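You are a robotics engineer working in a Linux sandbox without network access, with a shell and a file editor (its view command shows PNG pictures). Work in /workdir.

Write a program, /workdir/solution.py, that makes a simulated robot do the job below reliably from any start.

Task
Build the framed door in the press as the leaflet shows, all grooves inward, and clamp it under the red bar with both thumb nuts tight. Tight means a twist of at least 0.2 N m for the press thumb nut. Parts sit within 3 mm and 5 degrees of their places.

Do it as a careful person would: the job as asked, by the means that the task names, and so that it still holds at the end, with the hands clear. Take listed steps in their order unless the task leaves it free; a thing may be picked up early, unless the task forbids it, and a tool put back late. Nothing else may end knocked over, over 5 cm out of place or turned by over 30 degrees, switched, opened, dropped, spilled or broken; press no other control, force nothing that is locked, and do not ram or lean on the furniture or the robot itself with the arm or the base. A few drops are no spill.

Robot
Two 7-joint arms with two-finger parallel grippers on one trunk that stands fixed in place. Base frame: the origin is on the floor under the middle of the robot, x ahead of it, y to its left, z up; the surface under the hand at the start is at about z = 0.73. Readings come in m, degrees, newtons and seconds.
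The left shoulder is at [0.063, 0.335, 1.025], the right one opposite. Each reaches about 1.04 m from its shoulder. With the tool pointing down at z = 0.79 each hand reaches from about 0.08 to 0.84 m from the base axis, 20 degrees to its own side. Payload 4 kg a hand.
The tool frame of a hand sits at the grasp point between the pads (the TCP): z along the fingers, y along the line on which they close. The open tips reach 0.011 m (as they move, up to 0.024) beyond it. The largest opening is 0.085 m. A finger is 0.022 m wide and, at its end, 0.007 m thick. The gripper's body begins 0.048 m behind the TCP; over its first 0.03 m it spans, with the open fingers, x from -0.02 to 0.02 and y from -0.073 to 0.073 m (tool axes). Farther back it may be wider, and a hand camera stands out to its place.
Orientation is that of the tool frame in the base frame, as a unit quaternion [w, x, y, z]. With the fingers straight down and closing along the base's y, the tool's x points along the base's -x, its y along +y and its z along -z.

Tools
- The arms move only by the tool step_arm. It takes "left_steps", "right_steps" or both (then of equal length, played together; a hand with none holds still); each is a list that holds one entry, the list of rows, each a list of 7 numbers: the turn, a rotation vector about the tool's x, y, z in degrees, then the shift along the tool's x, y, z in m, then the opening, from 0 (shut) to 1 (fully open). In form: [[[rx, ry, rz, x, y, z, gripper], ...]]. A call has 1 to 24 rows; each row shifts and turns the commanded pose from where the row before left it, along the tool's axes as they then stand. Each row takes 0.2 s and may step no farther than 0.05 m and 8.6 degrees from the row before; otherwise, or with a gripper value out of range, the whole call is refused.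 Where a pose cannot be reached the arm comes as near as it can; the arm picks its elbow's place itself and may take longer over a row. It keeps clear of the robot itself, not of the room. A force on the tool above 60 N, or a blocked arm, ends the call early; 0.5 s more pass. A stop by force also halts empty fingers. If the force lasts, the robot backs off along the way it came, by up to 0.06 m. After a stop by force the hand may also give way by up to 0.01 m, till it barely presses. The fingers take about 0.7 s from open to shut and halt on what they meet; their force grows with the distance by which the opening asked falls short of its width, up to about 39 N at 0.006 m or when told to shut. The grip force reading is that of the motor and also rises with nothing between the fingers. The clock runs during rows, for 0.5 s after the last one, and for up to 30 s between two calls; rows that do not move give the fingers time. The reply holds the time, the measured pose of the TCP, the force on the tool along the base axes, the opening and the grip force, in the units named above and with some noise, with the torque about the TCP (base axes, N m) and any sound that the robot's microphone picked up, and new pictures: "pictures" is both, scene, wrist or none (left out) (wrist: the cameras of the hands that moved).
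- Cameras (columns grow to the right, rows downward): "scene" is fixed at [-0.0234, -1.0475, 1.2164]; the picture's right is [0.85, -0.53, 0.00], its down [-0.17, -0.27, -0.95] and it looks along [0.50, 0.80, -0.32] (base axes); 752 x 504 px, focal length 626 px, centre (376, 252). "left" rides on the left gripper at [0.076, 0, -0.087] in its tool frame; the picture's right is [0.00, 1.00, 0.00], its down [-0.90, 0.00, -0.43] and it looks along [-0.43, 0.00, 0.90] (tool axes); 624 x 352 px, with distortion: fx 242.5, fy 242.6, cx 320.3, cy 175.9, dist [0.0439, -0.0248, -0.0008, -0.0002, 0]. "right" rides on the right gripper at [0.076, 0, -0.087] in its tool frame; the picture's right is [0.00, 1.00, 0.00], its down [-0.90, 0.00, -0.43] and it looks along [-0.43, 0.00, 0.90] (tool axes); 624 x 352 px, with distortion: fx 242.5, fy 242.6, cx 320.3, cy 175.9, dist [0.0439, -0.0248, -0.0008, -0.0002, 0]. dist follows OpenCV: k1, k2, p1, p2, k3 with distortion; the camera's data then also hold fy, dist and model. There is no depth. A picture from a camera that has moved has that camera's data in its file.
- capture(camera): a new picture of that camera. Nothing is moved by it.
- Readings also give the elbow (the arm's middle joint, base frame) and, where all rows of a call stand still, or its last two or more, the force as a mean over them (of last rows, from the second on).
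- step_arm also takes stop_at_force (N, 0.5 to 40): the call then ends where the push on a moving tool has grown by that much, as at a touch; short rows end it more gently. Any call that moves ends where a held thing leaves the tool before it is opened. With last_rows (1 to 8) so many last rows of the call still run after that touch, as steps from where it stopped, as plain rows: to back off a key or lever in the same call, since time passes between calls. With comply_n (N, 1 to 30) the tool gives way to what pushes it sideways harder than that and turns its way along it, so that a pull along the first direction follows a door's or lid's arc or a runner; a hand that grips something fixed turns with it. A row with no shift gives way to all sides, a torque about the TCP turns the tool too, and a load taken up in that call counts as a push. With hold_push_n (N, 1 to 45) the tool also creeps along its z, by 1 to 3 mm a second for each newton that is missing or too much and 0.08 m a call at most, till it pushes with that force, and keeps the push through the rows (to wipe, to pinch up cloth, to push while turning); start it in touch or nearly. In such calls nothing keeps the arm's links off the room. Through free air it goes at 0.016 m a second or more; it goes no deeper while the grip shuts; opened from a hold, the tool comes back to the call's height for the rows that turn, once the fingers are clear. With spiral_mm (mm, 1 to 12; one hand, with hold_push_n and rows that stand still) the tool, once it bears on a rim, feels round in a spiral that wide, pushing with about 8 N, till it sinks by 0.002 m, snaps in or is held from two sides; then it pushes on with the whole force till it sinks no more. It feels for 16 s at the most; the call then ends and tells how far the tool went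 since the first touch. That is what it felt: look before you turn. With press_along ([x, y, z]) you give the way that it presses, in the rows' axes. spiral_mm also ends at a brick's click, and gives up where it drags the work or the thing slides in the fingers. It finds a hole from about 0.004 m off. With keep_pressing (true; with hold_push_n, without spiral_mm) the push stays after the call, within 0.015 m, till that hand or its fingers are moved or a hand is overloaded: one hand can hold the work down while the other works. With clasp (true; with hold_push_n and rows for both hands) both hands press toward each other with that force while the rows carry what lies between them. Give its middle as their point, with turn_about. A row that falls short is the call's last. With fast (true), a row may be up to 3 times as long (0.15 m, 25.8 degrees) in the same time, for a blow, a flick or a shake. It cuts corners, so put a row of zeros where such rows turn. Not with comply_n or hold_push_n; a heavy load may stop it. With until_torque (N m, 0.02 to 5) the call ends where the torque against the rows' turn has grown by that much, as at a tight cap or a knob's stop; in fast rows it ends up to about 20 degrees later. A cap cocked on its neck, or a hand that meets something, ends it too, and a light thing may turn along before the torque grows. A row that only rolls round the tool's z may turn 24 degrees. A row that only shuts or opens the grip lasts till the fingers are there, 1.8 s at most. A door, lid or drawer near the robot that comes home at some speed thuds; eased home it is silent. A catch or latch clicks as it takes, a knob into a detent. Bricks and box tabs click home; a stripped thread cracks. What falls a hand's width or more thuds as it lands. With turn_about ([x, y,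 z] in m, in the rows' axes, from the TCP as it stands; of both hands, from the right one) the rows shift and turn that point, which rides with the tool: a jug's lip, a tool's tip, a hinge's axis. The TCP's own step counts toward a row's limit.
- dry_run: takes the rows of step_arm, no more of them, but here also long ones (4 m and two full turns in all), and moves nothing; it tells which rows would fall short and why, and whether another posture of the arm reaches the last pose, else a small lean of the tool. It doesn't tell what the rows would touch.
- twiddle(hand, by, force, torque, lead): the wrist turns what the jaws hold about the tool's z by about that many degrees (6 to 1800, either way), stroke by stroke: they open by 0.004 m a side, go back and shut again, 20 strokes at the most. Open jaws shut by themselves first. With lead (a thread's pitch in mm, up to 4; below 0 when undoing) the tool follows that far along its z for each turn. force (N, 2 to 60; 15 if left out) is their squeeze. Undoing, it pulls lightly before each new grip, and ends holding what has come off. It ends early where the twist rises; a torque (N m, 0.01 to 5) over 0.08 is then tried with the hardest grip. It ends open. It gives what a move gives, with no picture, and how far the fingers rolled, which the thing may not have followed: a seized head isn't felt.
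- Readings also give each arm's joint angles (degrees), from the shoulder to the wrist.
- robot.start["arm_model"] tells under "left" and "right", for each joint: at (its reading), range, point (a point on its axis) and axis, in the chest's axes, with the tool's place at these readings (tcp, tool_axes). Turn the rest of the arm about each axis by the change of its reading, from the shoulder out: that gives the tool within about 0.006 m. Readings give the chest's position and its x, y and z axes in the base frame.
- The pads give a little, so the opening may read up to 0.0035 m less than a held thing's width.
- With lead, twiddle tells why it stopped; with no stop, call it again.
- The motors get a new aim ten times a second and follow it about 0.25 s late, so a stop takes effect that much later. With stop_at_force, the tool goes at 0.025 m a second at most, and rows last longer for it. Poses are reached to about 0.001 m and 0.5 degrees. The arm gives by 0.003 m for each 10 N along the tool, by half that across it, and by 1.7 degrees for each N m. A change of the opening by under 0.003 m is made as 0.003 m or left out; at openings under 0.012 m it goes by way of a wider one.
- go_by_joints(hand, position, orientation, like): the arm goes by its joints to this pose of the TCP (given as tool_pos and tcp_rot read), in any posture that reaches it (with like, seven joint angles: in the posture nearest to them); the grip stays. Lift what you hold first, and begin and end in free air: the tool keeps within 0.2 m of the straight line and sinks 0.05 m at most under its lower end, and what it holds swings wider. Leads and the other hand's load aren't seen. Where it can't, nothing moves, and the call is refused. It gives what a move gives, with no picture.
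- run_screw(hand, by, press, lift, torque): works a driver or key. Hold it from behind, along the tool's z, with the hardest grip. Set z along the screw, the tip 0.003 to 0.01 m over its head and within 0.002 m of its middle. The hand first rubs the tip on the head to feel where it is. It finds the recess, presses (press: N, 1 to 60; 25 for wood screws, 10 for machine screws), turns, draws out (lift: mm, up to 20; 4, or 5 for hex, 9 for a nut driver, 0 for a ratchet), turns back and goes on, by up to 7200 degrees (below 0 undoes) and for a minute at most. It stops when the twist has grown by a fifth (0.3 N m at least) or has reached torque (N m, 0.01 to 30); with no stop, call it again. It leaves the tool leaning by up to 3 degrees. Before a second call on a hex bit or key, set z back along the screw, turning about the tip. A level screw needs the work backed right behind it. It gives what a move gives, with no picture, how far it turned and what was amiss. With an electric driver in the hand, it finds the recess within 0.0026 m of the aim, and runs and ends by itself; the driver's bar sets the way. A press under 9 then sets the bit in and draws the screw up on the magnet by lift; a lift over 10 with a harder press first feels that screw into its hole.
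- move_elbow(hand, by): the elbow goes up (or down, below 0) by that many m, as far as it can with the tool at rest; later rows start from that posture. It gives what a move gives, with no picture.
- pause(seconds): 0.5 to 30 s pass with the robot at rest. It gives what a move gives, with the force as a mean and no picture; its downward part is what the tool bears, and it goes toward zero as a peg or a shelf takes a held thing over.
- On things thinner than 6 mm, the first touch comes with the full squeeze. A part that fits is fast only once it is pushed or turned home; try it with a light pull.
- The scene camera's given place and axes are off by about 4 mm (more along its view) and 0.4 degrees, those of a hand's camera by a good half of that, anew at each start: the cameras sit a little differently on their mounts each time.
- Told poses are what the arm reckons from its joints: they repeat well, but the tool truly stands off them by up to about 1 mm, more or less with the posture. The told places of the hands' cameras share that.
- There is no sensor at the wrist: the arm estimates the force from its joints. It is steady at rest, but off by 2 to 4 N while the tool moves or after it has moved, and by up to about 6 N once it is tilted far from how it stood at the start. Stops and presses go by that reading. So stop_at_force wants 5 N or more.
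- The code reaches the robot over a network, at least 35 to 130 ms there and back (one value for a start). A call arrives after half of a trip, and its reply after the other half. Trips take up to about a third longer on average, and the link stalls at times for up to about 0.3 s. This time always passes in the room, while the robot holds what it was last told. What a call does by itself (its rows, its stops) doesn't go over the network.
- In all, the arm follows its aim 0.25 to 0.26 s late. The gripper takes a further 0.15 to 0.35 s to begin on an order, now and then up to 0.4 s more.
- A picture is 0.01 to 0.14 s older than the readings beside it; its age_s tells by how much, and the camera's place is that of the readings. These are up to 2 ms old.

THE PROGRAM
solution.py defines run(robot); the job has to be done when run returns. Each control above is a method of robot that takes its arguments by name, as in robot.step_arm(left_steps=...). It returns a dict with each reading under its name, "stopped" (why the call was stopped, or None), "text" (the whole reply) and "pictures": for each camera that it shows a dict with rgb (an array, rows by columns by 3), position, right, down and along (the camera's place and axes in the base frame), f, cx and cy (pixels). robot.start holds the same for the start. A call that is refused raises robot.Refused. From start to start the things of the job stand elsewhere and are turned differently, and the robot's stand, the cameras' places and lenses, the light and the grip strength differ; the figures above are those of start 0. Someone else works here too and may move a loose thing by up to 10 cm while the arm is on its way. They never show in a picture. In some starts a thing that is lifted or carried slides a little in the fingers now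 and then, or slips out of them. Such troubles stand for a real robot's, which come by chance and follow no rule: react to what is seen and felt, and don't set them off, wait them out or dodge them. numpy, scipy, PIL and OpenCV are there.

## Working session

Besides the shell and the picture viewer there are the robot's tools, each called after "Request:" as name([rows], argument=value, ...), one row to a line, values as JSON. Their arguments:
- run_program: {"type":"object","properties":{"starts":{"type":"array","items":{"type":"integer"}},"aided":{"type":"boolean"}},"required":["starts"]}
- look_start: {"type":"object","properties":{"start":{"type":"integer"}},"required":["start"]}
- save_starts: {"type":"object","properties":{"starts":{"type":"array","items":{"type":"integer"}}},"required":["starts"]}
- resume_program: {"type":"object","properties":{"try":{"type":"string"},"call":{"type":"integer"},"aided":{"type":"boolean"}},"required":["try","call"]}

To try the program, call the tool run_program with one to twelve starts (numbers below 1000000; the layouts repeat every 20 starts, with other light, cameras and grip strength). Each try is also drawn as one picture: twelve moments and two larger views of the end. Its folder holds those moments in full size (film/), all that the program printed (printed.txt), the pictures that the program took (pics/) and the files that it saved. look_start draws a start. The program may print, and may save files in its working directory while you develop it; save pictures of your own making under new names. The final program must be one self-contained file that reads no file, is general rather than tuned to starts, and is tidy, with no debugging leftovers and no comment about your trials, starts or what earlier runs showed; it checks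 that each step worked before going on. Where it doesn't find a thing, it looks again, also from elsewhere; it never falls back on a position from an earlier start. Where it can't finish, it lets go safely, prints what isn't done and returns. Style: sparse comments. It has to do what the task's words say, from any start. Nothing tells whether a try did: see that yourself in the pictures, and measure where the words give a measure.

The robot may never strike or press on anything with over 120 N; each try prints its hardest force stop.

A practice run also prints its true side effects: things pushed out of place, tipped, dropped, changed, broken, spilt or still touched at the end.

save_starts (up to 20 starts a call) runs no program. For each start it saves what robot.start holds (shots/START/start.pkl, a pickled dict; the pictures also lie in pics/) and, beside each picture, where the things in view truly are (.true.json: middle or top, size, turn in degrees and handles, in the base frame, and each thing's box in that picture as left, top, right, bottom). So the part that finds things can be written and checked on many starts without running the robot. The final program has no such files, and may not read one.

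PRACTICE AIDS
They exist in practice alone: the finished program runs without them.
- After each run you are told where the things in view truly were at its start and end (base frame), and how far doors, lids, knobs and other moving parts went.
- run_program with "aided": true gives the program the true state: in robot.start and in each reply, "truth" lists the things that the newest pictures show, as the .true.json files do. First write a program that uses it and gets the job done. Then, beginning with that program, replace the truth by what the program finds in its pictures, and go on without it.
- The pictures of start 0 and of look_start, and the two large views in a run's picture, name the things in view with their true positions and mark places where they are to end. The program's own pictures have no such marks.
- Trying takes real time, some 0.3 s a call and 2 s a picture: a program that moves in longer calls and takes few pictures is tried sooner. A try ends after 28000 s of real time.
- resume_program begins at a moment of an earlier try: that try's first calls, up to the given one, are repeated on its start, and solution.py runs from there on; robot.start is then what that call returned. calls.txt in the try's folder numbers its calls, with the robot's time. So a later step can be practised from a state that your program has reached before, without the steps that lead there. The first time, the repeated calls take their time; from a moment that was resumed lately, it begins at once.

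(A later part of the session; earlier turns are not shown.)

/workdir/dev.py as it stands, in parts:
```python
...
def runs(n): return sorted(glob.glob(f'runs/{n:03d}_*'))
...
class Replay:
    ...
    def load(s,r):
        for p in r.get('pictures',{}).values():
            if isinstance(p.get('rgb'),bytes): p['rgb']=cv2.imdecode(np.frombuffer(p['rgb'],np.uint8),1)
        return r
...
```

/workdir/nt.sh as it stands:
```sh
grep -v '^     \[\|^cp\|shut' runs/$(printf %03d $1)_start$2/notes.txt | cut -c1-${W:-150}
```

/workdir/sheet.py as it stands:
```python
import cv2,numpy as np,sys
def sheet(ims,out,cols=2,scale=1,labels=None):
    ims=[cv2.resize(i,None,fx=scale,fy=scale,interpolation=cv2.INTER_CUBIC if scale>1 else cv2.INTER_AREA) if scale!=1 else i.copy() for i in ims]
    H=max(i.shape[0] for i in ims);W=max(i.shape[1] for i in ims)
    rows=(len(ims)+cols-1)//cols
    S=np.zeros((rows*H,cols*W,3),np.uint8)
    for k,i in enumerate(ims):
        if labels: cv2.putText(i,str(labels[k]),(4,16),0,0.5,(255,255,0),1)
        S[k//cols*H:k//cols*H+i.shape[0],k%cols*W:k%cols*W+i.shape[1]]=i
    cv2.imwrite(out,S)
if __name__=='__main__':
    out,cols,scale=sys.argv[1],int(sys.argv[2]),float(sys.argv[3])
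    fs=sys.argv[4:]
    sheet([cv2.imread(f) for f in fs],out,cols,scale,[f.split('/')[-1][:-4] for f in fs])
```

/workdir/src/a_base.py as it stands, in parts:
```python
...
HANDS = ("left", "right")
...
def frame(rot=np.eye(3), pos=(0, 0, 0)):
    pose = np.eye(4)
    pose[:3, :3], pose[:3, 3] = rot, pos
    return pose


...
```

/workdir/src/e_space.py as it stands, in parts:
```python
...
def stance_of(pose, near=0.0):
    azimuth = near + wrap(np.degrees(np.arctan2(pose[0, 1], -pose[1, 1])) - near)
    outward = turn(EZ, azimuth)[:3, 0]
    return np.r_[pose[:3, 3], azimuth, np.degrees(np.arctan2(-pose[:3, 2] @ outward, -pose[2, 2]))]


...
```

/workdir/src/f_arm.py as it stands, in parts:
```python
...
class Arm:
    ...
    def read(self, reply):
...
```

```bash
cd /workdir
for s in 62 63; do echo "#### $s"; W=170 bash nt.sh 23 $s | tail -n +1 | head -60; done
```

```text
#### 62
   unwind left [  1.  11.  40.  77.  -7.  94. 127.] [-24.  10.   6.  76.  -1.  94. 121.] None
30 survey missing []
PLAN [1, 3, 6, 7]
== lower stile right [90.  3.]
35 hover lower stile r d[0.5 0 0.1 0 0 0] 185/185
45 measure lower stile r 71/74 295/301 v[-0.6 -0.2 0.5 -0.1 0 0.1]
48 lower lower stile r off[0.1 0.1 17.2 -0.1 0.1 0.1] gap18.0 F[0 1.0 -3.0] 
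50 measure lower stile r 71/74 281/281 v[-0.2 0 -0.2 0 0 0]
54 checked lower stile r 185/185 289/305 v[0.2 0 0.5 -0.2 0 0]
== lower right tenon left [450.  11.]
59 hover tenon l d[0 -0.5 0 0 0 0.5] 91/105
LETGO tenon [-0.052  0.15   0.214]
TROUBLE 67 the tenon slipped out of the fingers
   stray tenon (array([0.327, 0.189, 0.734]), array([-0.02,  1.  ,  0.  ]), np.float64(0.87), np.int64(707), np.float32(1.0))
95 survey missing []
== aside lower right tenon right [  0.33   0.18   0.76 111.75 -45.  ] [  0.31   0.16   0.76 -90.    45.  ] [ 0.  0. -1.] 1.76
100 hover tenon r d[-0.1 0.2 -0.3 0 -0.3 0] 105/118
   wide [0.0, 0.0, 0.0, 0.0, 0.0, 0.0] 0.86 0.86 0.353 0.353
112 measure tenon r 68/70 108/134 v[0.5 -0.2 -0.5 0 -1.0 0]
114 lower tenon r off[-0.6 -0.9 -0.6 0.1 -0.2 0.1] gap22.0 F[-2.0 -1.0 0] row 8 
TROUBLE 122 the right hand was stopped: row 7 (row 7: joint 6, 7 at its end (1 is at the shoulder); short by 0.004 m and 2.0 degrees)
   way right [ 0.4  -0.52  1.15 90.    0.  ] row 1, 2 (row 1: joint 6, 7 at its end (1 is at the shoulder); short by 0.186 m and 9.0 degrees; another posture of the arm r
   way right [ 0.4  -0.52  1.15 90.    0.  ] row 1, 2, 3 (row 1: joint 6, 7 at its end (1 is at the shoulder); short by 0.037 m and 0.0 degrees; another posture of the ar
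   way right [  0.35  -0.22   1.15 104.56   0.  ] row 1 (row 1: joint 6, 7 at its end (1 is at the shoulder); short by 0.139 m and 12.0 degrees; another posture of the ar
   way right [  0.35  -0.22   1.15 104.56   0.  ] row 1, 2 (row 1: joint 6, 7 at its end (1 is at the shoulder); short by 0.037 m and 0.0 degrees; another posture of the 
TROUBLE 126 no free way for the right hand
   way right [ 0.4  -0.52  1.15 90.    0.  ] row 1, 2 (row 1: joint 6, 7 at its end (1 is at the shoulder); short by 0.186 m and 9.0 degrees; another posture of the arm r
   way right [ 0.4  -0.52  1.15 90.    0.  ] row 1, 2, 3 (row 1: joint 6, 7 at its end (1 is at the shoulder); short by 0.037 m and 0.0 degrees; another posture of the ar
   way right [  0.35  -0.22   1.15 104.56   0.  ] row 1 (row 1: joint 6, 7 at its end (1 is at the shoulder); short by 0.139 m and 12.0 degrees; another posture of the ar
   way right [  0.35  -0.22   1.15 104.56   0.  ] row 1, 2 (row 1: joint 6, 7 at its end (1 is at the shoulder); short by 0.037 m and 0.0 degrees; another posture of the 
TROUBLE 130 no free way for the right hand
   way right [ 0.4  -0.52  1.15 90.    0.  ] row 1, 2 (row 1: joint 6, 7 at its end (1 is at the shoulder); short by 0.186 m and 9.0 degrees; another posture of the arm r
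   way right [ 0.4  -0.52  1.15 90.    0.  ] row 1, 2, 3 (row 1: joint 6, 7 at its end (1 is at the shoulder); short by 0.037 m and 0.0 degrees; another posture of the ar
   way right [  0.35  -0.22   1.15 104.56   0.  ] row 1 (row 1: joint 6, 7 at its end (1 is at the shoulder); short by 0.139 m and 12.0 degrees; another posture of the ar
   way right [  0.35  -0.22   1.15 104.56   0.  ] row 1, 2 (row 1: joint 6, 7 at its end (1 is at the shoulder); short by 0.037 m and 0.0 degrees; another posture of the 
TROUBLE 134 no free way for the right hand
   way right [ 0.4  -0.52  1.15 90.    0.  ] row 1, 2 (row 1: joint 6, 7 at its end (1 is at the shoulder); short by 0.186 m and 9.0 degrees; another posture of the arm r
   way right [ 0.4  -0.52  1.15 90.    0.  ] row 1, 2, 3 (row 1: joint 6, 7 at its end (1 is at the shoulder); short by 0.037 m and 0.0 degrees; another posture of the ar
   way right [  0.35  -0.22   1.15 104.56   0.  ] row 1 (row 1: joint 6, 7 at its end (1 is at the shoulder); short by 0.139 m and 12.0 degrees; another posture of the ar
   way right [  0.35  -0.22   1.15 104.56   0.  ] row 1, 2 (row 1: joint 6, 7 at its end (1 is at the shoulder); short by 0.037 m and 0.0 degrees; another posture of the 
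TROUBLE 138 no free way for the right hand
   way right [ 0.4  -0.52  1.15 90.    0.  ] row 1, 2 (row 1: joint 6, 7 at its end (1 is at the shoulder); short by 0.186 m and 9.0 degrees; another posture of the arm r
   way right [ 0.4  -0.52  1.15 90.    0.  ] row 1, 2, 3 (row 1: joint 6, 7 at its end (1 is at the shoulder); short by 0.037 m and 0.0 degrees; another posture of the ar
   way right [  0.35  -0.22   1.15 104.56   0.  ] row 1 (row 1: joint 6, 7 at its end (1 is at the shoulder); short by 0.139 m and 12.0 degrees; another posture of the ar
   way right [  0.35  -0.22   1.15 104.56   0.  ] row 1, 2 (row 1: joint 6, 7 at its end (1 is at the shoulder); short by 0.037 m and 0.0 degrees; another posture of the 
#### 63
29 survey missing []
PLAN [0, 6, 9, 11]
== lower stile right [-90.  -5.]
35 hover lower stile r d[0 0 0.2 0 0 -0.1] 147/147
LETGO lower stile [-0.043  0.013  0.099]
TROUBLE 44 the lower stile slipped out of the fingers
   unwind right [  0.  12.  39.  77.  -7.  94. 127.] [-26.  10.   5.  76.  -1.  94. 120.] None
   stray lower stile (array([ 0.418, -0.022,  0.749]), array([-0.  , -0.88,  0.48]), np.float64(0.68), np.int64(1055), np.float32(1.0))
74 survey missing ['lower stile']
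   stray lower stile (array([ 0.418, -0.022,  0.749]), array([0.  , 0.87, 0.49]), np.float64(0.72), np.int64(1363), np.float32(1.0))
101 survey missing []
== drag lower stile left [-0.04  0.    0.  ] [ 4.200e-01 -3.000e-02  7.800e-01  9.015e+01  7.000e+00]
    [1. 1. 3.] stopped in row 12 (left hand): the force on the tool changed by as much as was asked; the commanded pose now lies on the row's line, as far along as the to
    [1. 1. 0.] None [-40.4, -0.2, 0.1]
   stray lower stile (array([ 0.418, -0.022,  0.749]), array([-0.  , -0.89,  0.45]), np.float64(0.67), np.int64(996), np.float32(1.0))
133 survey missing ['lower stile']
   unwind right [-78.  27. -81.  74.  27. 100.  93.] [-27.  10.   3.  76.  -1.  94. 120.] None
   stray lower stile (array([ 0.415, -0.021,  0.755]), array([ 0.02,  0.97, -0.25]), np.float64(0.61), np.int64(433), np.float32(1.0))
161 survey missing ['lower stile']
   way right [ 4.100e-01 -3.000e-02  1.050e+00  0.000e+00 -3.791e+01] row 1 (row 1: joint 1 at its end (1 is at the shoulder); short by 0.011 m and 1.0 degrees; another p
   way right [ 4.100e-01 -3.000e-02  1.050e+00  0.000e+00 -3.791e+01] row 2 (row 2: joint 1 at its end (1 is at the shoulder); short by 0.028 m and 0.0 degrees; another p
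   stray lower stile (array([ 0.418, -0.022,  0.749]), array([-0.  , -0.88,  0.48]), np.float64(0.68), np.int64(1806), np.float32(1.0))
188 survey missing []
== drag lower stile left [-0.04  0.    0.  ] [ 4.200e-01 -1.000e-02  7.800e-01 -8.989e+01  7.000e+00]
   unwind right [ 98. -37.  78.  78.  38. 107.  80.] [-24.  10.   8.  76.  -2.  94. 121.] None
    [0. 3. 2.] stopped in row 12 (left hand): the force on the tool changed by as much as was asked; the commanded pose now lies on the row's line, as far along as the to
    [ 2.  2. -1.] None [-40.0, -0.0, 0.3]
   stray lower stile (array([ 0.417, -0.022,  0.749]), array([0.  , 0.89, 0.46]), np.float64(0.69), np.int64(1113), np.float32(1.0))
222 survey missing []
== drag lower stile left [-0.04  0.    0.  ] [ 4.200e-01 -3.000e-02  7.800e-01  9.004e+01  7.000e+00]
    [0. 2. 4.] stopped in row 12 (left hand): the force on the tool changed by as much as was asked; the commanded pose now lies on the row's line, as far along as the to
    [-0.  1.  2.] None [-40.5, -0.2, -0.1]
   stray lower stile (array([ 0.415, -0.023,  0.748]), array([0.  , 0.91, 0.42]), np.float64(0.68), np.int64(1062), np.float32(1.0))
257 survey missing []
== drag lower stile left [-0.04  0.    0.  ] [ 4.200e-01 -3.000e-02  7.800e-01  9.008e+01  7.000e+00]
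    [-1.  2.  2.] stopped in row 12 (left hand): the force on the tool changed by as much as was asked; the commanded pose now lies on the row's line, as far along as the
    [ 1.  1. -1.] None [-40.8, -0.4, -0.4]
   stray lower stile (array([ 0.415, -0.022,  0.748]), array([0.  , 0.91, 0.42]), np.float64(0.68), np.int64(1078), np.float32(1.0))
292 survey missing []
== drag lower stile left [-0.04  0.    0.  ] [ 4.200e-01 -3.000e-02  7.800e-01  9.009e+01  7.000e+00]
    [-2.  2.  2.] stopped in row 12 (left hand): the force on the tool changed by as much as was asked; the commanded pose now lies on the row's line, as far along as the
    [-0.  3.  1.] None [-40.0, -0.6, 0.2]
   stray lower stile (array([ 0.415, -0.022,  0.748]), array([-0.  , -0.91,  0.42]), np.float64(0.69), np.int64(1028), np.float32(1.0))
327 survey missing []
== drag lower stile left [-0.04  0.    0.  ] [ 4.100e-01 -1.000e-02  7.800e-01 -8.995e+01  7.000e+00]
    [0. 2. 1.] stopped in row 12 (left hand): the force on the tool changed by as much as was asked; the commanded pose now lies on the row's line, as far along as the to
    [ 0.  1. -1.] None [-38.8, 0.0, 1.0]
   stray lower stile (array([ 0.415, -0.022,  0.748]), array([-0.  ,  0.9 , -0.43]), np.float64(0.8), np.int64(986), np.float32(1.0))
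360 survey missing []
== drag lower stile left [-0.04  0.    0.  ] [ 4.100e-01 -1.000e-02  7.800e-01 -9.006e+01  7.000e+00]
    [-0.  4.  1.] stopped in row 12 (left hand): the force on the tool changed by as much as was asked; the commanded pose now lies on the row's line, as far along as the
    [-1.  1. -1.] None [-39.3, 0.6, 0.4]
   stray lower stile (array([ 0.414, -0.023,  0.748]), array([ 0.  , -0.91, -0.42]), np.float64(0.83), np.int64(1053), np.float32(1.0))
393 survey missing []
TROUBLE 393 no hand can bring the lower stile
   stray lower stile (array([ 0.414, -0.022,  0.748]), array([-0.  ,  0.91, -0.42]), np.float64(0.82), np.int64(1046), np.float32(1.0))
421 survey missing []
== drag lower stile left [-0.04  0.    0.  ] [ 4.100e-01 -1.000e-02  7.800e-01 -9.004e+01  7.000e+00]
    [-2.  2.  3.] stopped in row 12 (left hand): the force on the tool changed by as much as was asked; the commanded pose now lies on the row's line, as far along as the
    [-2.  1. -1.] None [-39.2, 1.0, 0.3]
```

```bash
cd /workdir && for s in 60 61 64 65; do echo "#### $s"; W=150 bash nt.sh 23 $s | grep -E '^(==|TROUBLE|LETGO|PLAN|   stray|   way|   unw)|missing \[.+\]' | head -70; done
```

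```text
#### 60
   unwind right [-56.  14. -36.  75.   8.  95. 112.] [-25.  10.   5.  76.  -1.  94. 120.] None
PLAN [0, 6, 8, 10]
== lower stile right [90.  3.]
   unwind right [-168.  -18. -116.   75.  -17.   97.  140.] [-27.  10.   3.  76.  -1.  94. 120.] None
LETGO lower stile [-0.034  0.017  0.099]
TROUBLE 45 the lower stile slipped out of the fingers
   unwind right [-78.  32. -89.  74.  32. 102.  87.] [-26.  10.   5.  76.  -1.  94. 120.] None
   stray lower stile (array([ 0.508, -0.202,  0.758]), array([-0.03,  1.  , -0.01]), np.float64(0.85), np.int64(1474), np.float32(1.0))
== aside lower stile right [ 0.53 -0.2   0.77  3.92  4.87] [  0.61  -0.21   0.75 -90.     3.  ] [0. 1. 0.] 1.58
   unwind right [-168.  -19. -114.   75.  -17.   97.  140.] [-25.  10.   5.  76.  -1.  94. 120.] None
   stray lower stile (array([ 0.612, -0.19 ,  0.738]), array([ 0.  , -1.  ,  0.02]), np.float64(0.88), np.int64(1392), np.float32(1.0))
== aside lower stile right [  0.61  -0.2    0.75  90.17 -45.  ] [ 0.31 -0.1   0.89 90.   45.  ] [1. 0. 0.] 1.76
   unwind right [-167.  -18. -114.   75.  -17.   97.  140.] [-27.  10.   3.  76.  -1.  94. 120.] None
   unwind right [ 12.  13.  56.  78. -11.  95. 132.] [-24.  10.   6.  76.  -1.  93. 121.] None
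   stray lower stile (array([ 0.313, -0.11 ,  0.88 ]), array([-1.,  0.,  0.]), np.float64(0.91), np.int64(897), np.float32(1.0))
== drag lower stile left [0.01  0.039 0.   ] [  0.31  -0.1    1.05 -41.5    7.  ]
   unwind left [-66.  17. -52.  74.  13.  96. 107.] [-26.  10.   5.  76.  -1.  94. 121.] None
   stray lower stile (array([0.318, 0.033, 0.739]), array([-0.  ,  1.  , -0.01]), np.float64(0.95), np.int64(1293), np.float32(1.0))
   stray rail (array([0.409, 0.042, 0.751]), array([-0.51,  0.86, -0.03]), np.float64(0.86), np.int64(963), np.float32(1.0))
== aside lower stile left [  0.32   0.     0.76 266.65  43.  ] [ 5.9e-01 -9.0e-02  9.1e-01  3.6e+02 -4.7e+01] [1. 0. 0.] 2.58
   unwind right [-168.  -18. -115.   75.  -17.   97.  140.] [-27.  10.   3.  76.  -1.  94. 120.] None
   unwind left [-62.  15. -45.  75.  10.  94. 110.] [-26.  10.   4.  76.  -0.  94. 120.] None
   stray lower stile (array([ 0.615, -0.088,  0.879]), array([-1., -0.,  0.]), np.float64(0.91), np.int64(1357), np.float32(1.0))
   stray rail (array([0.409, 0.042, 0.751]), array([-0.5 ,  0.86, -0.03]), np.float64(0.87), np.int64(976), np.float32(1.0))
== aside lower stile right [  0.61  -0.1    0.88 -90.03  45.  ] [  0.59  -0.2    0.77  90.   -45.  ] [0. 0. 1.] 0.96
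   unwind right [-168.  -18. -115.   75.  -17.   97.  140.] [-27.  10.   3.  76.  -0.  94. 120.] None
   unwind right [-62.  14. -45.  75.  10.  94. 109.] [-25.  10.   5.  76.  -1.  94. 120.] None
   stray lower stile (array([ 0.593, -0.19 ,  0.752]), array([ 0.  , -0.01,  1.  ]), np.float64(0.96), np.int64(3065), np.float32(1.0))
   stray rail (array([0.409, 0.042, 0.751]), array([-0.51,  0.86, -0.03]), np.float64(0.89), np.int64(1034), np.float32(1.0))
== lower stile right [90.  3.]
   unwind right [-168.  -18. -114.   75.  -17.   97.  140.] [-26.  10.   5.  76.  -1.  94. 120.] None
== lower right tenon right [90. 11.]
== lower left tenon right [-90.  11.]
== aside right rail left [ 5.4000e-01  6.0000e-02  8.2000e-01  1.6925e+02 -1.0000e+00] [ 3.1e-01 -4.0e-02  8.2e-01  4.5e+02 -1.0e+00] [0. 0. 1.] 1.04
== right rail right [90. 15.]
== drag rail left [-0.039 -0.01   0.   ] [4.100e-01 3.000e-02 7.900e-01 9.474e+01 7.000e+00]
   stray rail (array([0.409, 0.043, 0.75 ]), array([-0.57,  0.82,  0.01]), np.float64(0.88), np.int64(982), np.float32(1.0))
== drag rail left [-0.   -0.04  0.  ] [4.100e-01 4.000e-02 7.900e-01 9.046e+01 7.000e+00]
   unwind right [-168.  -19. -115.   75.  -17.   97.  140.] [-26.  10.   4.  76.  -1.  93. 120.] None
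   unwind left [-64.  15. -48.  75.  11.  95. 108.] [-26.  10.   4.  76.  -0.  94. 120.] None
   stray rail (array([0.409, 0.043, 0.75 ]), array([-0.55,  0.84,  0.01]), np.float64(0.9), np.int64(1024), np.float32(1.0))
== drag rail left [-0.   -0.04  0.  ] [4.100e-01 4.000e-02 7.900e-01 9.041e+01 7.000e+00]
   unwind right [-168.  -18. -116.   74.  -16.   97.  140.] [-25.  10.   6.  76.  -1.  93. 121.] None
   stray rail (array([0.408, 0.043, 0.75 ]), array([-0.54,  0.84, -0.  ]), np.float64(0.9), np.int64(998), np.float32(1.0))
== drag rail left [-0.04  0.    0.  ] [4.100e-01 4.000e-02 7.900e-01 9.049e+01 7.000e+00]
   unwind right [-168.  -18. -115.   75.  -17.   97.  140.] [-26.  10.   4.  76.  -1.  94. 120.] None
   unwind left [-71.  19. -62.  74.  17.  96. 103.] [-26.  10.   5.  76.  -1.  94. 120.] None
   stray rail (array([0.393, 0.044, 0.749]), array([-0.49,  0.87,  0.  ]), np.float64(0.9), np.int64(1042), np.float32(1.0))
== drag rail left [-0.035 -0.02   0.   ] [ 0.39  0.04  0.78 29.19  7.  ]
   unwind right [-168.  -18. -115.   75.  -17.   97.  140.] [-25.  10.   5.  76.  -1.  94. 120.] None
   stray rail (array([0.392, 0.044, 0.748]), array([-0.48,  0.88, -0.  ]), np.float64(0.91), np.int64(1186), np.float32(1.0))
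== drag rail left [-0.039 -0.01   0.   ] [ 0.39  0.04  0.78 29.22  7.  ]
   unwind right [-168.  -18. -115.   75.  -17.   97.  140.] [-28.  10.   2.  76.  -0.  94. 120.] None
   stray rail (array([0.392, 0.044, 0.749]), array([-0.47,  0.88, -0.  ]), np.float64(0.89), np.int64(1128), np.float32(1.0))
== drag rail left [-0.039 -0.01   0.   ] [ 0.39  0.04  0.78 29.27  7.  ]
   unwind right [-168.  -18. -115.   75.  -17.   97.  140.] [-25.  10.   5.  76.  -1.  94. 120.] None
   stray rail (array([0.391, 0.045, 0.748]), array([-0.45,  0.89,  0.  ]), np.float64(0.9), np.int64(1111), np.float32(1.0))
TROUBLE 709 no hand can bring the left rail
   unwind right [-168.  -18. -115.   75.  -17.   96.  140.] [-25.  10.   5.  76.  -1.  93. 120.] None
   stray rail (array([0.391, 0.045, 0.748]), array([-0.45,  0.89, -0.  ]), np.float64(0.91), np.int64(1176), np.float32(1.0))
== drag rail left [-0.035 -0.02   0.   ] [ 0.38  0.04  0.78 29.26  7.  ]
   unwind right [-168.  -18. -115.   75.  -17.   97.  140.] [-26.  10.   4.  76.  -1.  93. 120.] None
   stray rail (array([0.39 , 0.044, 0.748]), array([-0.45,  0.89, -0.  ]), np.float64(0.89), np.int64(1129), np.float32(1.0))
== drag rail left [ 0.028 -0.028  0.   ] [ 0.38  0.04  0.78 29.06  7.  ]
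   unwind right [-168.  -18. -115.   75.  -17.   97.  140.] [-26.  10.   5.  76.  -1.  94. 120.] None
   stray rail (array([0.39 , 0.045, 0.748]), array([-0.45, -0.89, -0.01]), np.float64(0.89), np.int64(1132), np.float32(1.0))
== drag rail left [ 0.028 -0.028  0.   ] [ 0.38  0.04  0.78 28.59  7.  ]
   unwind right [-168.  -18. -115.   75.  -17.   97.  140.] [-27.  10.   4.  76.  -1.  93. 120.] None
   stray rail (array([0.39 , 0.045, 0.748]), array([-0.45,  0.89, -0.  ]), np.float64(0.89), np.int64(1157), np.float32(1.0))
== drag rail left [ 0.028 -0.028  0.   ] [ 0.38  0.04  0.78 28.56  7.  ]
#### 61
PLAN [4, 7, 8, 10]
== lower stile left [450.   3.]
   unwind right [-66.  16. -51.  74.  13.  95. 107.] [-25.  11.   6.  76.  -1.  94. 121.] None
== lower right tenon right [90. 11.]
   unwind left [-61.  14. -43.  75.  10.  94. 110.] [-26.  10.   4.  76.  -0.  94. 120.] None
   way left [  0.38  -0.36   0.95 155.    46.  ] row 5 (row 5: the arm would meet the other arm; short by 0.041 m and 6.0 degrees; no clear posture re
   way left [  0.38  -0.36   0.95 155.    46.  ] row 5, 6 (row 5: the arm would meet the other arm; short by 0.041 m and 6.0 degrees; no clear posture
   way left [  0.38  -0.26   0.95 205.    46.  ] row 5 (row 5: the arm would meet the other arm; short by 0.118 m and 12.0 degrees; no clear posture r
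   way left [  0.38  -0.26   0.95 205.    46.  ] row 4, 5 (row 4: the arm would meet the other arm; short by 0.112 m and 11.0 degrees; no clear postur
== lower left tenon left [270.  19.]
== right rail right [90. 11.]
== left rail left [270.  11.]
   unwind right [-56.  13. -36.  75.   8.  94. 112.] [-26.  10.   4.  76.  -1.  94. 120.] None
LETGO rail [-0.111  0.387  0.075]
TROUBLE 176 the rail slipped out of the fingers
   unwind right [-62.  15. -45.  75.  10.  95. 109.] [-26.  10.   4.  76.  -1.  94. 121.] None
   stray rail (array([0.418, 0.206, 0.781]), array([-0., -0., -1.]), np.float64(0.92), np.int64(902), np.float32(1.0))
== left rail left [270.  11.]
== panel right [-90.   3.]
== upper right tenon right [90.  3.]
== upper left tenon left [270.   3.]
LETGO tenon [-0.032  0.32   0.267]
TROUBLE 313 the tenon slipped out of the fingers
   unwind right [-60.  14. -42.  75.  10.  95. 110.] [-27.  10.   3.  76.  -1.  94. 120.] None
   stray tenon (array([0.582, 0.241, 0.735]), array([-0.01,  1.  , -0.03]), np.float64(0.79), np.int64(398), np.float32(0.94))
== aside upper left tenon right [  0.58   0.24   0.76 180.59  47.  ] [ 3.7e-01  3.0e-02  7.5e-01 -4.5e+01 -4.3e+01] [ 0.  0. -1.] 3.46
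TROUBLE 348 the tenon has moved
   stray tenon (array([0.582, 0.241, 0.735]), array([ 0.  ,  1.  , -0.02]), np.float64(0.79), np.int64(404), np.float32(0.94))
== aside upper left tenon right [  0.58   0.24   0.76 181.01  43.  ] [ 4.0e-01 -1.0e-02  7.5e-01  9.0e+01 -4.7e+01] [ 0.  0. -1.] 3.41
   unwind right [-77.  35. -94.  74.  36. 105.  83.] [-26.  11.   5.  76.  -1.  94. 120.] None
   stray tenon (array([0.404, 0.009, 0.748]), array([-0.  ,  0.01,  1.  ]), np.float64(0.81), np.int64(636), np.float32(0.99))
== upper left tenon right [-90.   3.]
== upper stile right [-90.   3.]
LETGO upper stile [-0.074 -0.104  0.204]
TROUBLE 466 the upper stile slipped out of the fingers
   unwind right [-61.  15. -43.  75.  10.  95. 110.] [-26.  10.   4.  76.  -1.  94. 120.] None
   stray upper stile (array([ 0.341, -0.285,  0.739]), array([-0.  ,  1.  , -0.04]), np.float64(0.95), np.int64(1277), np.float32(1.0))
== aside upper stile right [  0.34  -0.29   0.75  94.28 -45.  ] [3.70e-01 4.00e-02 8.90e-01 1.35e+02 4.50e+01] [-1.  0.  0.] 1.76
   unwind right [  4.  12.  43.  77.  -8.  95. 128.] [-24.  10.   7.  76.  -1.  93. 120.] None
   stray upper stile (array([0.383, 0.031, 0.88 ]), array([-1.,  0., -0.]), np.float64(0.9), np.int64(931), np.float32(1.0))
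== aside upper stile left [3.9000e-01 4.0000e-02 8.8000e-01 4.0497e+02 4.5000e+01] [ 3.6e-01  8.0e-02  7.7e-01  2.7e+02 -4.5e+01] [0. 0. 1.] 0.96
   unwind left [-77.  36. -96.  74.  37. 106.  82.] [-26.  10.   4.  76.  -1.  94. 120.] None
   unwind right [  3.  12.  42.  77.  -8.  94. 128.] [-22.  10.   9.  76.  -1.  94. 121.] None
   stray upper stile (array([0.362, 0.071, 0.752]), array([-0.  , -0.01,  1.  ]), np.float64(0.95), np.int64(1045), np.float32(1.0))
== upper stile right [-90.   3.]
== red bar right [90.  3.]
== right nut right [130.  -0.]
LETGO nut [-0.015 -0.199  0.271]
TROUBLE 664 the nut slipped out of the fingers
   stray nut None
692 survey missing ['nut']
   unwind right [-77.  26. -79.  75.  26.  99.  94.] [-26.  10.   4.  76.  -1.  94. 120.] None
   stray nut None
720 survey missing ['nut']
   unwind left [-56.  13. -36.  75.   8.  94. 112.] [-26.  10.   4.  76.  -1.  93. 120.] None
   stray nut None
748 survey missing ['nut']
== right nut right [130.  -0.]
TROUBLE 757 the nut slipped out of the fingers
   unwind right [-77.  36. -95.  74.  37. 106.  82.] [-26.  10.   4.  76.  -1.  94. 120.] None
   stray nut (array([0.33 , 0.437, 0.954]), array([ 0.66, -0.29,  0.7 ]), np.float64(0.0), np.int64(16), np.float32(1.0))
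786 survey missing ['nut']
   unwind right [-76.  23. -73.  74.  22.  98.  97.] [-25.  10.   5.  76.  -1.  94. 120.] None
   stray nut None
814 survey missing ['nut']
   stray nut None
841 survey missing ['nut']
== right nut right [-50.   0.]
TROUBLE 900 the right nut does not go in
   unwind right [-77.  26. -78.  75.  25.  99.  94.] [-25.  10.   5.  76.  -1.  94. 120.] None
#### 64
   unwind left [100. -17. 113.  78.  16.  95. 105.] [-25.  10.   6.  76.  -1.  94. 120.] None
PLAN [2, 4, 9, 11]
== lower stile right [90.  3.]
== lower right tenon right [90. 11.]
== lower left tenon left [270.  11.]
LETGO tenon [-0.176  0.243  0.166]
TROUBLE 108 the tenon slipped out of the fingers
   stray tenon (array([0.496, 0.227, 0.733]), array([ 0.05, -0.99, -0.14]), np.float64(0.83), np.int64(530), np.float32(0.95))
== aside lower left tenon left [5.0000e-01 2.2000e-01 7.5000e-01 3.2304e+02 1.4780e+01] [4.40e-01 1.00e-02 7.60e-01 4.05e+02 7.00e+00] [0. 1. 0.] 1.54
   stray tenon (array([0.442, 0.01 , 0.734]), array([-0.01,  1.  ,  0.01]), np.float64(0.83), np.int64(796), np.float32(1.0))
== aside lower left tenon left [  0.43   0.     0.76 225.22  43.  ] [ 4.4e-01  1.1e-01  7.6e-01  2.7e+02 -4.7e+01] [0. 0. 1.] 1.7
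   unwind left [-70.  19. -59.  74.  16.  96. 104.] [-25.  10.   6.  76.  -1.  94. 121.] None
   unwind right [-57.  13. -37.  75.   8.  94. 112.] [-27.  10.   3.  76.  -0.  94. 120.] None
   stray tenon (array([0.443, 0.09 , 0.748]), array([0.  , 0.01, 1.  ]), np.float64(0.82), np.int64(573), np.float32(0.99))
== lower left tenon right [-90.  11.]
== right rail left [450.  31.]
== left rail left [270.  11.]
LETGO rail [-0.11  0.23  0.14]
TROUBLE 305 the rail slipped out of the fingers
   stray rail (array([0.642, 0.144, 0.753]), array([-1.  ,  0.01,  0.  ]), np.float64(0.87), np.int64(1003), np.float32(1.0))
== aside left rail left [6.1000e-01 1.4000e-01 7.8000e-01 1.8748e+02 4.3000e+01] [ 4.40e-01 -9.00e-02  8.10e-01  4.05e+02 -4.70e+01] [ 0.  0. -1.] 2.3
   way right [ 0.4  -0.52  1.15 90.    0.  ] row 2, 3, 4 (row 2: the arm would meet the other arm; short by 0.024 m and 4.0 degrees; another posture o
   way right [ 0.4  -0.52  1.15 90.    0.  ] row 2, 3, 4 (row 2: the arm would meet the other arm; short by 0.024 m and 4.0 degrees; another posture o
   way left [  0.4    0.52   1.15 270.     0.  ] None
   unwind right [  2.   5. -34.  84.   2.  92.  90.] [-25.  10.   6.  76.  -1.  94. 120.] None
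   unwind left [-68.  17. -54.  75.  13.  95. 106.] [-26.  10.   4.  76.  -1.  93. 120.] None
   stray rail (array([ 0.463, -0.071,  0.78 ]), array([ 0., -0., -1.]), np.float64(0.91), np.int64(1220), np.float32(1.0))
== left rail right [-90.  15.]
== panel right [-90.   3.]
== upper right tenon right [90. 19.]
== upper left tenon left [270.   3.]
== upper stile right [90.  3.]
== red bar right [-90.   3.]
LETGO bar [-0.233 -0.043  0.22 ]
TROUBLE 554 the bar slipped out of the fingers
   stray bar None
582 survey missing ['bar']
   stray bar None
609 survey missing ['bar']
   stray bar None
636 survey missing ['bar']
TROUBLE 636 no bar is to be seen
   stray bar None
664 survey missing ['bar']
   stray bar None
691 survey missing ['bar']
   stray bar None
718 survey missing ['bar']
TROUBLE 718 no bar is to be seen
   stray bar None
746 survey missing ['bar']
   stray bar None
773 survey missing ['bar']
   stray bar None
800 survey missing ['bar']
TROUBLE 800 no bar is to be seen
   stray bar None
828 survey missing ['bar']
   stray bar None
855 survey missing ['bar']
   stray bar None
882 survey missing ['bar']
TROUBLE 882 no bar is to be seen
   stray bar None
910 survey missing ['bar']
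   stray bar None
937 survey missing ['bar']
   stray bar None
964 survey missing ['bar']
TROUBLE 964 no bar is to be seen
#### 65
PLAN [0, 6, 10, 11]
== lower stile left [450.  19.]
   unwind right [-168.  -19. -115.   74.  -17.   97.  140.] [-27.  10.   3.  76.  -0.  93. 120.] None
LETGO lower stile [-0.159  0.183  0.07 ]
TROUBLE 42 the lower stile slipped out of the fingers
   stray lower stile (array([ 0.291, -0.016,  0.738]), array([0., 1., 0.]), np.float64(0.92), np.int64(1029), np.float32(1.0))
== aside lower stile right [ 2.900e-01 -1.000e-02  7.500e-01 -7.081e+01 -4.500e+01] [  0.61  -0.11   0.89 -90.    45.  ] [-1.  0.  0.] 1.76
   unwind right [-168.  -18. -115.   75.  -17.   97.  140.] [-27.  10.   4.  76.  -1.  94. 120.] None
   unwind right [-173.  -16. -125.   75.  -13.   96.  136.] [-28.  10.   2.  76.  -1.  94. 120.] None
   stray lower stile (array([ 0.613, -0.09 ,  0.879]), array([-1.,  0., -0.]), np.float64(0.91), np.int64(1956), np.float32(1.0))
== aside lower stile left [ 6.0000e-01 -9.0000e-02  8.8000e-01  1.7993e+02  4.5000e+01] [  0.33   0.3    0.77 270.   -45.  ] [0. 0. 1.] 0.96
   unwind right [-168.  -18. -115.   75.  -17.   97.  140.] [-28.  10.   2.  76.  -1.  94. 120.] None
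   unwind left [-75.  23. -71.  74.  22.  98.  98.] [-26.  10.   4.  76.  -0.  94. 120.] None
   unwind right [-168.  -19. -115.   74.  -17.   97.  140.] [-28.  10.   2.  76.  -1.  94. 120.] None
   stray lower stile (array([0.333, 0.29 , 0.751]), array([ 0., -0.,  1.]), np.float64(0.96), np.int64(1536), np.float32(1.0))
== lower stile right [90. -1.]
== lower right tenon right [90. 11.]
== lower left tenon left [270.  11.]
== right rail right [90. 11.]
   way left [  0.36  -0.31   0.99 180.    36.  ] row 5, 6 (row 5: the arm would meet the other arm; short by 0.037 m and 4.0 degrees; no clear posture
   way left [  0.36  -0.31   0.99 180.    36.  ] row 5, 6 (row 5: the arm would meet the other arm; short by 0.037 m and 4.0 degrees; no clear posture
== left rail left [450. -21.]
== panel right [-90.   3.]
   unwind left [  1.  11.  40.  77.  -7.  94. 128.] [-24.  10.   6.  76.  -1.  94. 121.] None
== upper right tenon right [90.  3.]
LETGO tenon [-0.013  0.017  0.273]
TROUBLE 376 the tenon slipped out of the fingers
   unwind right [-78.  31. -88.  75.  32. 102.  88.] [-28.  10.   2.  76.  -0.  94. 120.] None
   stray tenon (array([ 0.318, -0.134,  0.733]), array([-0.01,  1.  ,  0.08]), np.float64(0.84), np.int64(661), np.float32(1.0))
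== aside upper right tenon left [ 3.200e-01 -1.200e-01  7.500e-01  4.499e+02  4.300e+01] [ 4.3e-01  7.0e-02  7.5e-01  2.7e+02 -4.7e+01] [-1.  0.  0.] 
   unwind right [-168.  -18. -115.   75.  -17.   97.  140.] [-27.  10.   3.  76.  -1.  94. 120.] None
   unwind left [-77.  36. -96.  75.  37. 105.  82.] [-28.  10.   2.  76.  -0.  94. 120.] None
   unwind right [ 12.  14.  56.  77. -11.  95. 132.] [-25.  10.   6.  76.  -1.  94. 121.] None
   stray tenon (array([0.432, 0.049, 0.74 ]), array([-1.  ,  0.02, -0.01]), np.float64(0.82), np.int64(694), np.float32(0.98))
== aside upper right tenon right [4.1000e-01 5.0000e-02 7.6000e-01 1.8047e+02 3.9000e+01] [  0.35   0.15   0.77  90.   -51.  ] [0. 0. 1.] 1.65
   unwind right [-168.  -18. -116.   74.  -16.   97.  140.] [-27.  10.   3.  76.  -1.  94. 120.] None
   stray tenon (array([0.354, 0.17 , 0.748]), array([-0.,  0.,  1.]), np.float64(0.81), np.int64(482), np.float32(0.89))
== upper right tenon right [90.  3.]
== upper left tenon left [270.   3.]
== upper stile left [270.  -5.]
== red bar right [-90.   3.]
== right nut right [10.  0.]
LETGO nut [ 0.042 -0.203  0.298]
TROUBLE 659 the nut slipped out of the fingers
   unwind right [-57.  13. -37.  75.   8.  94. 112.] [-26.  10.   4.  76.  -1.  94. 120.] None
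   stray nut None
688 survey missing ['nut']
   unwind right [-169.  -18. -117.   75.  -16.   97.  139.] [-26.  10.   5.  76.  -1.  94. 120.] None
   stray nut None
716 survey missing ['nut']
   stray nut None
743 survey missing ['nut']
== right nut right [10.  0.]
   unwind right [-169.  -18. -117.   75.  -16.   97.  138.] [-28.  10.   1.  76.  -0.  94. 120.] None
TROUBLE 777 no nut is to be seen
   stray nut None
808 survey missing ['nut']
   way right [  0.34  -0.33   1.08 180.    -3.01] row 8 (row 8: joint 7 at its end (1 is at the shoulder); short by 0.002 m and 8.0 degrees; another p
   way right [  0.34  -0.33   1.08 180.    -3.01] row 9 (row 9: joint 7 at its end (1 is at the shoulder); short by 0.002 m and 8.0 degrees; another p
   way right [  0.45  -0.53   1.1  155.    -7.56] row 7 (row 7: joint 1, 7 at its end (1 is at the shoulder); short by 0.029 m and 27.0 degrees; anoth
   way right [  0.45  -0.53   1.1  155.    -7.56] row 8 (row 8: joint 1, 7 at its end (1 is at the shoulder); short by 0.028 m and 27.0 degrees; anoth
   unwind right [-168.  -18. -116.   75.  -16.   97.  139.] [-27.  10.   4.  76.  -1.  94. 120.] None
   stray nut None
835 survey missing ['nut']
   stray nut None
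862 survey missing ['nut']
TROUBLE 862 no nut is to be seen
   unwind right [-169.  -18. -117.   75.  -16.   97.  138.] [-29.  10.   1.  76.  -0.  94. 120.] None
   unwind right [-168.  -19. -115.   74.  -17.   97.  140.] [-29.  10.   1.  76.  -0.  93. 120.] None
   stray nut None
```

```bash
cd /workdir && cat lg.py; cat tj.py; python - <<'E'
exec(open('dev.py').read())
L=pickle.load(open('runs/023_start62/log.pkl','rb'))
for i in range(100,126):
    n,k,r=L[i]
    if 'right_tool_pos' in r and (n!='step_arm' or 'right_steps' in k):
        w,x,y,z=r['right_tcp_rot']; T=frame(Rotation.from_quat([x,y,z,w]).as_matrix(),r['right_tool_pos'])
        print(i,n,len(k.get('right_steps',[[]])[0]),stance_of(T).round(2),np.round(r['right_joint angles']),(r.get('stopped') or '')[:60])
    elif n=='dry_run' and 'right_steps' in k: print(i,n,len(k['right_steps'][0]),str(r.get('right hand would fall short'))[:200])
E
```

```text
exec(open('dev.py').read())
d=glob.glob(f'runs/{int(sys.argv[1]):03d}_*'+(sys.argv[4] if len(sys.argv)>4 else ''))[0]; log=pickle.load(open(d+'/log.pkl','rb'))
for i in range(int(sys.argv[2]),min(int(sys.argv[3])+1,len(log))):
    n,k,r=log[i]; h=k.get('hand') or ('left' if 'left_steps' in k else 'right'); rows=np.array(k[h+'_steps'][0]) if h+'_steps' in k else np.zeros((1,7))
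    if n=='dry_run': print(i,n,r); continue
    w,x,y,z=r[h+'_tcp_rot']; st=stance_of(frame(Rotation.from_quat([x,y,z,w]).as_matrix(),r[h+'_tool_pos']))
    print(i,n,h[0],len(rows),'sum',(rows[:,3:6].sum(0)*1e3).round(1),rows[:,:3].sum(0).round(1),{a:b for a,b in k.items() if 'steps' not in a and a not in('pictures','hand')},'t',r['clock'],(st[:3]*1e3).round(1),st[3:].round(2),r[h+'_wrist_force'],r[h+'_moment'],r[h+'_finger_gap'],r['stopped'] or '',{a:b for a,b in r.items() if not a.startswith(('left','right','chest','pictures','truth','clock','stopped','text'))} or '')
exec(open('dev.py').read())
for d in runs(int(sys.argv[1])):
    log=pickle.load(open(d+'/log.pkl','rb'))
    for h in HANDS:
        J=np.array([r[h+'_joint angles'] for n,k,r in log if h+'_joint angles' in r]); 
        print(d[-7:],h,'min',J.min(0).round(),'max',J.max(0).round(), 'j1>75: %d%%'%(100*(abs(J[:,0])>75).mean()))
    for i,(n,k,r) in enumerate(log):
        if n=='twiddle': print(i,k,{a:b for a,b in r.items() if not a.startswith(('left','right','chest','pictures','truth','text'))}, r[k['hand']+'_tool_pos'], r[k['hand']+'_moment'])
100 step_arm 3 [  0.35   0.14   0.79 111.66 -44.69] [ 18.  54. -28. 104. -58.  26. 132.] 
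101 step_arm 2 [  0.34   0.16   0.77 111.59 -45.26] [ 20.  58. -30. 103. -60.  22. 134.] 
102 step_arm 4 [  0.33   0.18   0.75 111.59 -45.26] [ 20.  61. -31. 102. -60.  20. 135.] 
103 step_arm 1 [  0.33   0.18   0.76 111.59 -45.26] [ 20.  61. -31. 102. -60.  20. 135.] 
104 step_arm 5 [  0.33   0.18   0.79 111.71 -45.22] [ 22.  55. -28. 102. -60.  24. 130.] 
105 dry_run 7 None
106 step_arm 24 [  0.32   0.16   0.81 -49.55  26.66] [  19.   60.  -54.   89. -152.  -43.   59.] 
107 step_arm 6 [  0.31   0.16   0.81 -90.2   44.9 ] [  23.   50.  -35.  121. -157.   18.   26.] 
111 step_arm 3 [  0.31   0.16   0.81 -89.99  44.9 ] [  22.   50.  -35.  121. -157.   18.   26.] 
113 step_arm 6 [  0.31   0.16   0.78 -89.97  43.77] [  26.   52.  -30.  120. -153.   20.   23.] 
114 step_arm 8 [  0.31   0.16   0.76 -90.15  43.84] [  28.   54.  -28.  120. -153.   23.   23.] stopped in row 8 (right hand): the force on the tool changed
115 step_arm 1 [  0.31   0.16   0.76 -90.15  43.84] [  28.   54.  -28.  120. -153.   23.   23.] 
116 step_arm 5 [  0.31   0.16   0.8  -90.    43.84] [  25.   49.  -32.  120. -152.   18.   20.] 
120 dry_run 9 None
121 step_arm 24 [ 0.33 -0.07  0.99 55.97 20.4 ] [   8.   54.  -86.   84. -138. -107.  144.] 
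122 step_arm 19 [  0.33  -0.15   1.03 104.64  12.21] [  -4.   60. -115.  101. -127. -118.  175.] 
123 dry_run 2 row 1, 2 (row 1: joint 6, 7 at its end (1 is at the shoulder); short by 0.186 m and 9.0 degrees; another posture of the arm reaches the last pose)
124 dry_run 3 row 1, 2, 3 (row 1: joint 6, 7 at its end (1 is at the shoulder); short by 0.037 m and 0.0 degrees; another posture of the arm reaches the last pose)
125 dry_run 1 row 1 (row 1: joint 6, 7 at its end (1 is at the shoulder); short by 0.139 m and 12.0 degrees; another posture of the arm reaches the last pose)
```

```bash
cd /workdir && W=170 bash nt.sh 23 61 | awk '$1+0>=748 && $1+0<=960 || /twiddle/' | head -60
```

```text
748 survey missing ['nut']
751 hover nut r d[-0.8 0 0.2 0 0 0] 88/89
786 survey missing ['nut']
814 survey missing ['nut']
841 survey missing ['nut']
844 hover nut r d[0.6 0.1 0 0 0 0] 46/89
854 measure nut r 36/67 47/97 v[0.2 -0.1 -1.9 0 6.3 0]
857 lower nut r off[-0.5 0.1 18.4 -0.1 0.2 0] gap27.6 F[1.0 -1.0 1.0] row 4 
859 measure nut r 34/66 51/97 v[0.1 -0.2 -0.2 0 1.5 0]
862 measure nut r 39/68 49/97 v[-0.1 0 -2.8 0 1.4 0]
865 lower nut r off[0 0.2 19.0 0 -0.1 -0.1] gap27.6 F[0 -1.0 2.0] row 4 
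867 measure nut r 32/66 54/98 v[-0.1 0.1 0.3 0 -0.8 0]
870 measure nut r 35/68 48/97 v[-0.4 0 -2.6 0 0.9 0]
873 lower nut r off[-0.3 -0.8 18.6 0 -0.1 0] gap27.6 F[3.0 -1.0 2.0] row 4 
875 measure nut r 27/66 49/97 v[-0.3 -0.1 0.3 0 -0.6 0]
878 measure nut r 35/68 48/97 v[0 0.2 -2.8 0 0.3 0]
881 lower nut r off[-0.1 1.0 18.9 0.3 0.1 0] gap27.6 F[1.0 0 0] row 4 
883 measure nut r 38/68 54/100 v[-0.5 -0.1 0.7 0 -0.1 0]
886 measure nut r 36/68 45/99 v[-0.1 0.1 -2.6 0 0.2 0]
889 lower nut r off[-0.5 0 18.4 0 -0.1 0] gap27.6 F[1.0 -2.0 -1.0] row 4 
891 measure nut r 37/68 42/96 v[-0.4 -0.1 0.4 0 -0.3 0]
894 measure nut r 39/68 53/96 v[0.1 0 -2.7 0 0 0]
897 lower nut r off[1.7 0.1 18.6 -0.2 0.3 0.1] gap27.6 F[1.0 -1.0 1.0] row 4 
899 measure nut r 42/68 52/97 v[-0.3 0.2 0.1 0 0.8 0]
910 measure nut r 39/70 62/112 v[-0.6 0.1 -2.0 0 -0.2 0]
912 lower nut r off[-0.2 0.1 1.9 0 0.2 -0.1] gap27.6 F[1.0 0 0] row 8 
947 survey missing ['nut']
twiddle 1030.0 None [24.8]
twiddle 750.0 None [18.8]
twiddle 373.0 the twist at the wrist rose to the torque asked for [21.0]
```

```bash
cd /workdir && python - <<'E'
exec(open('dev.py').read())
for d in runs(21)+runs(23):
    log=pickle.load(open(d+'/log.pkl','rb')); s=d[5:]
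    for h in HANDS:
        J=np.array([r[h+'_joint angles'] for n,k,r in log if h+'_joint angles' in r])
        s+=f' | {h[0]} j5 {J[:,4].min():.0f}..{J[:,4].max():.0f} j6 {J[:,5].min():.0f}..{J[:,5].max():.0f}'
    print(s, 'stops', sum('joint' in (r.get('stopped') or '')+str(r.get('left hand out of reach, approached as far as the arm can',''))+str(r.get('right hand out of reach, approached as far as the arm can','')) for n,k,r in log))
print(log[0][2]['arm_model']['right']['range'])
E
ls runs/023_start60/survey_* | head -20 | tr '\n' ' '
```

```text
021_start45 | l j5 -38..99 j6 28..109 | r j5 -59..62 j6 10..98 stops 0
021_start46 | l j5 -37..71 j6 22..105 | r j5 -31..89 j6 18..102 stops 0
021_start47 | l j5 -37..77 j6 27..103 | r j5 -26..81 j6 18..108 stops 0
021_start48 | l j5 -21..88 j6 17..108 | r j5 -43..70 j6 18..112 stops 0
021_start49 | l j5 -32..87 j6 37..113 | r j5 -31..68 j6 23..110 stops 0
021_start50 | l j5 -43..83 j6 31..110 | r j5 -27..102 j6 29..113 stops 0
021_start51 | l j5 -37..76 j6 52..111 | r j5 -27..40 j6 34..104 stops 0
021_start52 | l j5 -25..97 j6 25..103 | r j5 -45..45 j6 34..108 stops 0
021_start53 | l j5 -43..78 j6 25..111 | r j5 -30..90 j6 19..101 stops 0
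021_start54 | l j5 -52..102 j6 19..104 | r j5 -82..64 j6 26..102 stops 0
021_start55 | l j5 -49..66 j6 18..97 | r j5 -62..62 j6 34..98 stops 0
021_start56 | l j5 -48..62 j6 23..103 | r j5 -52..136 j6 16..95 stops 0
023_start60 | l j5 -71..98 j6 14..106 | r j5 -156..56 j6 -103..110 stops 0
023_start61 | l j5 -35..99 j6 -7..107 | r j5 -51..91 j6 -5..109 stops 0
023_start62 | l j5 -55..60 j6 34..98 | r j5 -157..39 j6 -118..94 stops 1
023_start63 | l j5 -40..42 j6 30..95 | r j5 -22..44 j6 44..107 stops 0
023_start64 | l j5 -56..120 j6 13..106 | r j5 -41..114 j6 24..109 stops 0
023_start65 | l j5 -130..98 j6 9..107 | r j5 -75..126 j6 -21..109 stops 0
[[-175.0, 175.0], [-126.0, 126.0], [-175.0, 175.0], [2.0, 145.0], [-175.0, 175.0], [-117.0, 117.0], [-175.0, 175.0]]
runs/023_start60/survey_1047.pkl runs/023_start60/survey_1135.pkl runs/023_start60/survey_1179.pkl runs/023_start60/survey_1228.pkl runs/023_start60/survey_124.pkl runs/023_start60/survey_1272.pkl runs/023_start60/survey_1400.pkl runs/023_start60/survey_1432.pkl runs/023_start60/survey_1467.pkl runs/023_start60/survey_1503.pkl runs/023_start60/survey_1536.pkl runs/023_start60/survey_1568.pkl runs/023_start60/survey_1601.pkl runs/023_start60/survey_1634.pkl runs/023_start60/survey_1664.pkl runs/023_start60/survey_170.pkl runs/023_start60/survey_1700.pkl runs/023_start60/survey_1737.pkl runs/023_start60/survey_1771.pkl runs/023_start60/survey_1823.pkl 
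```

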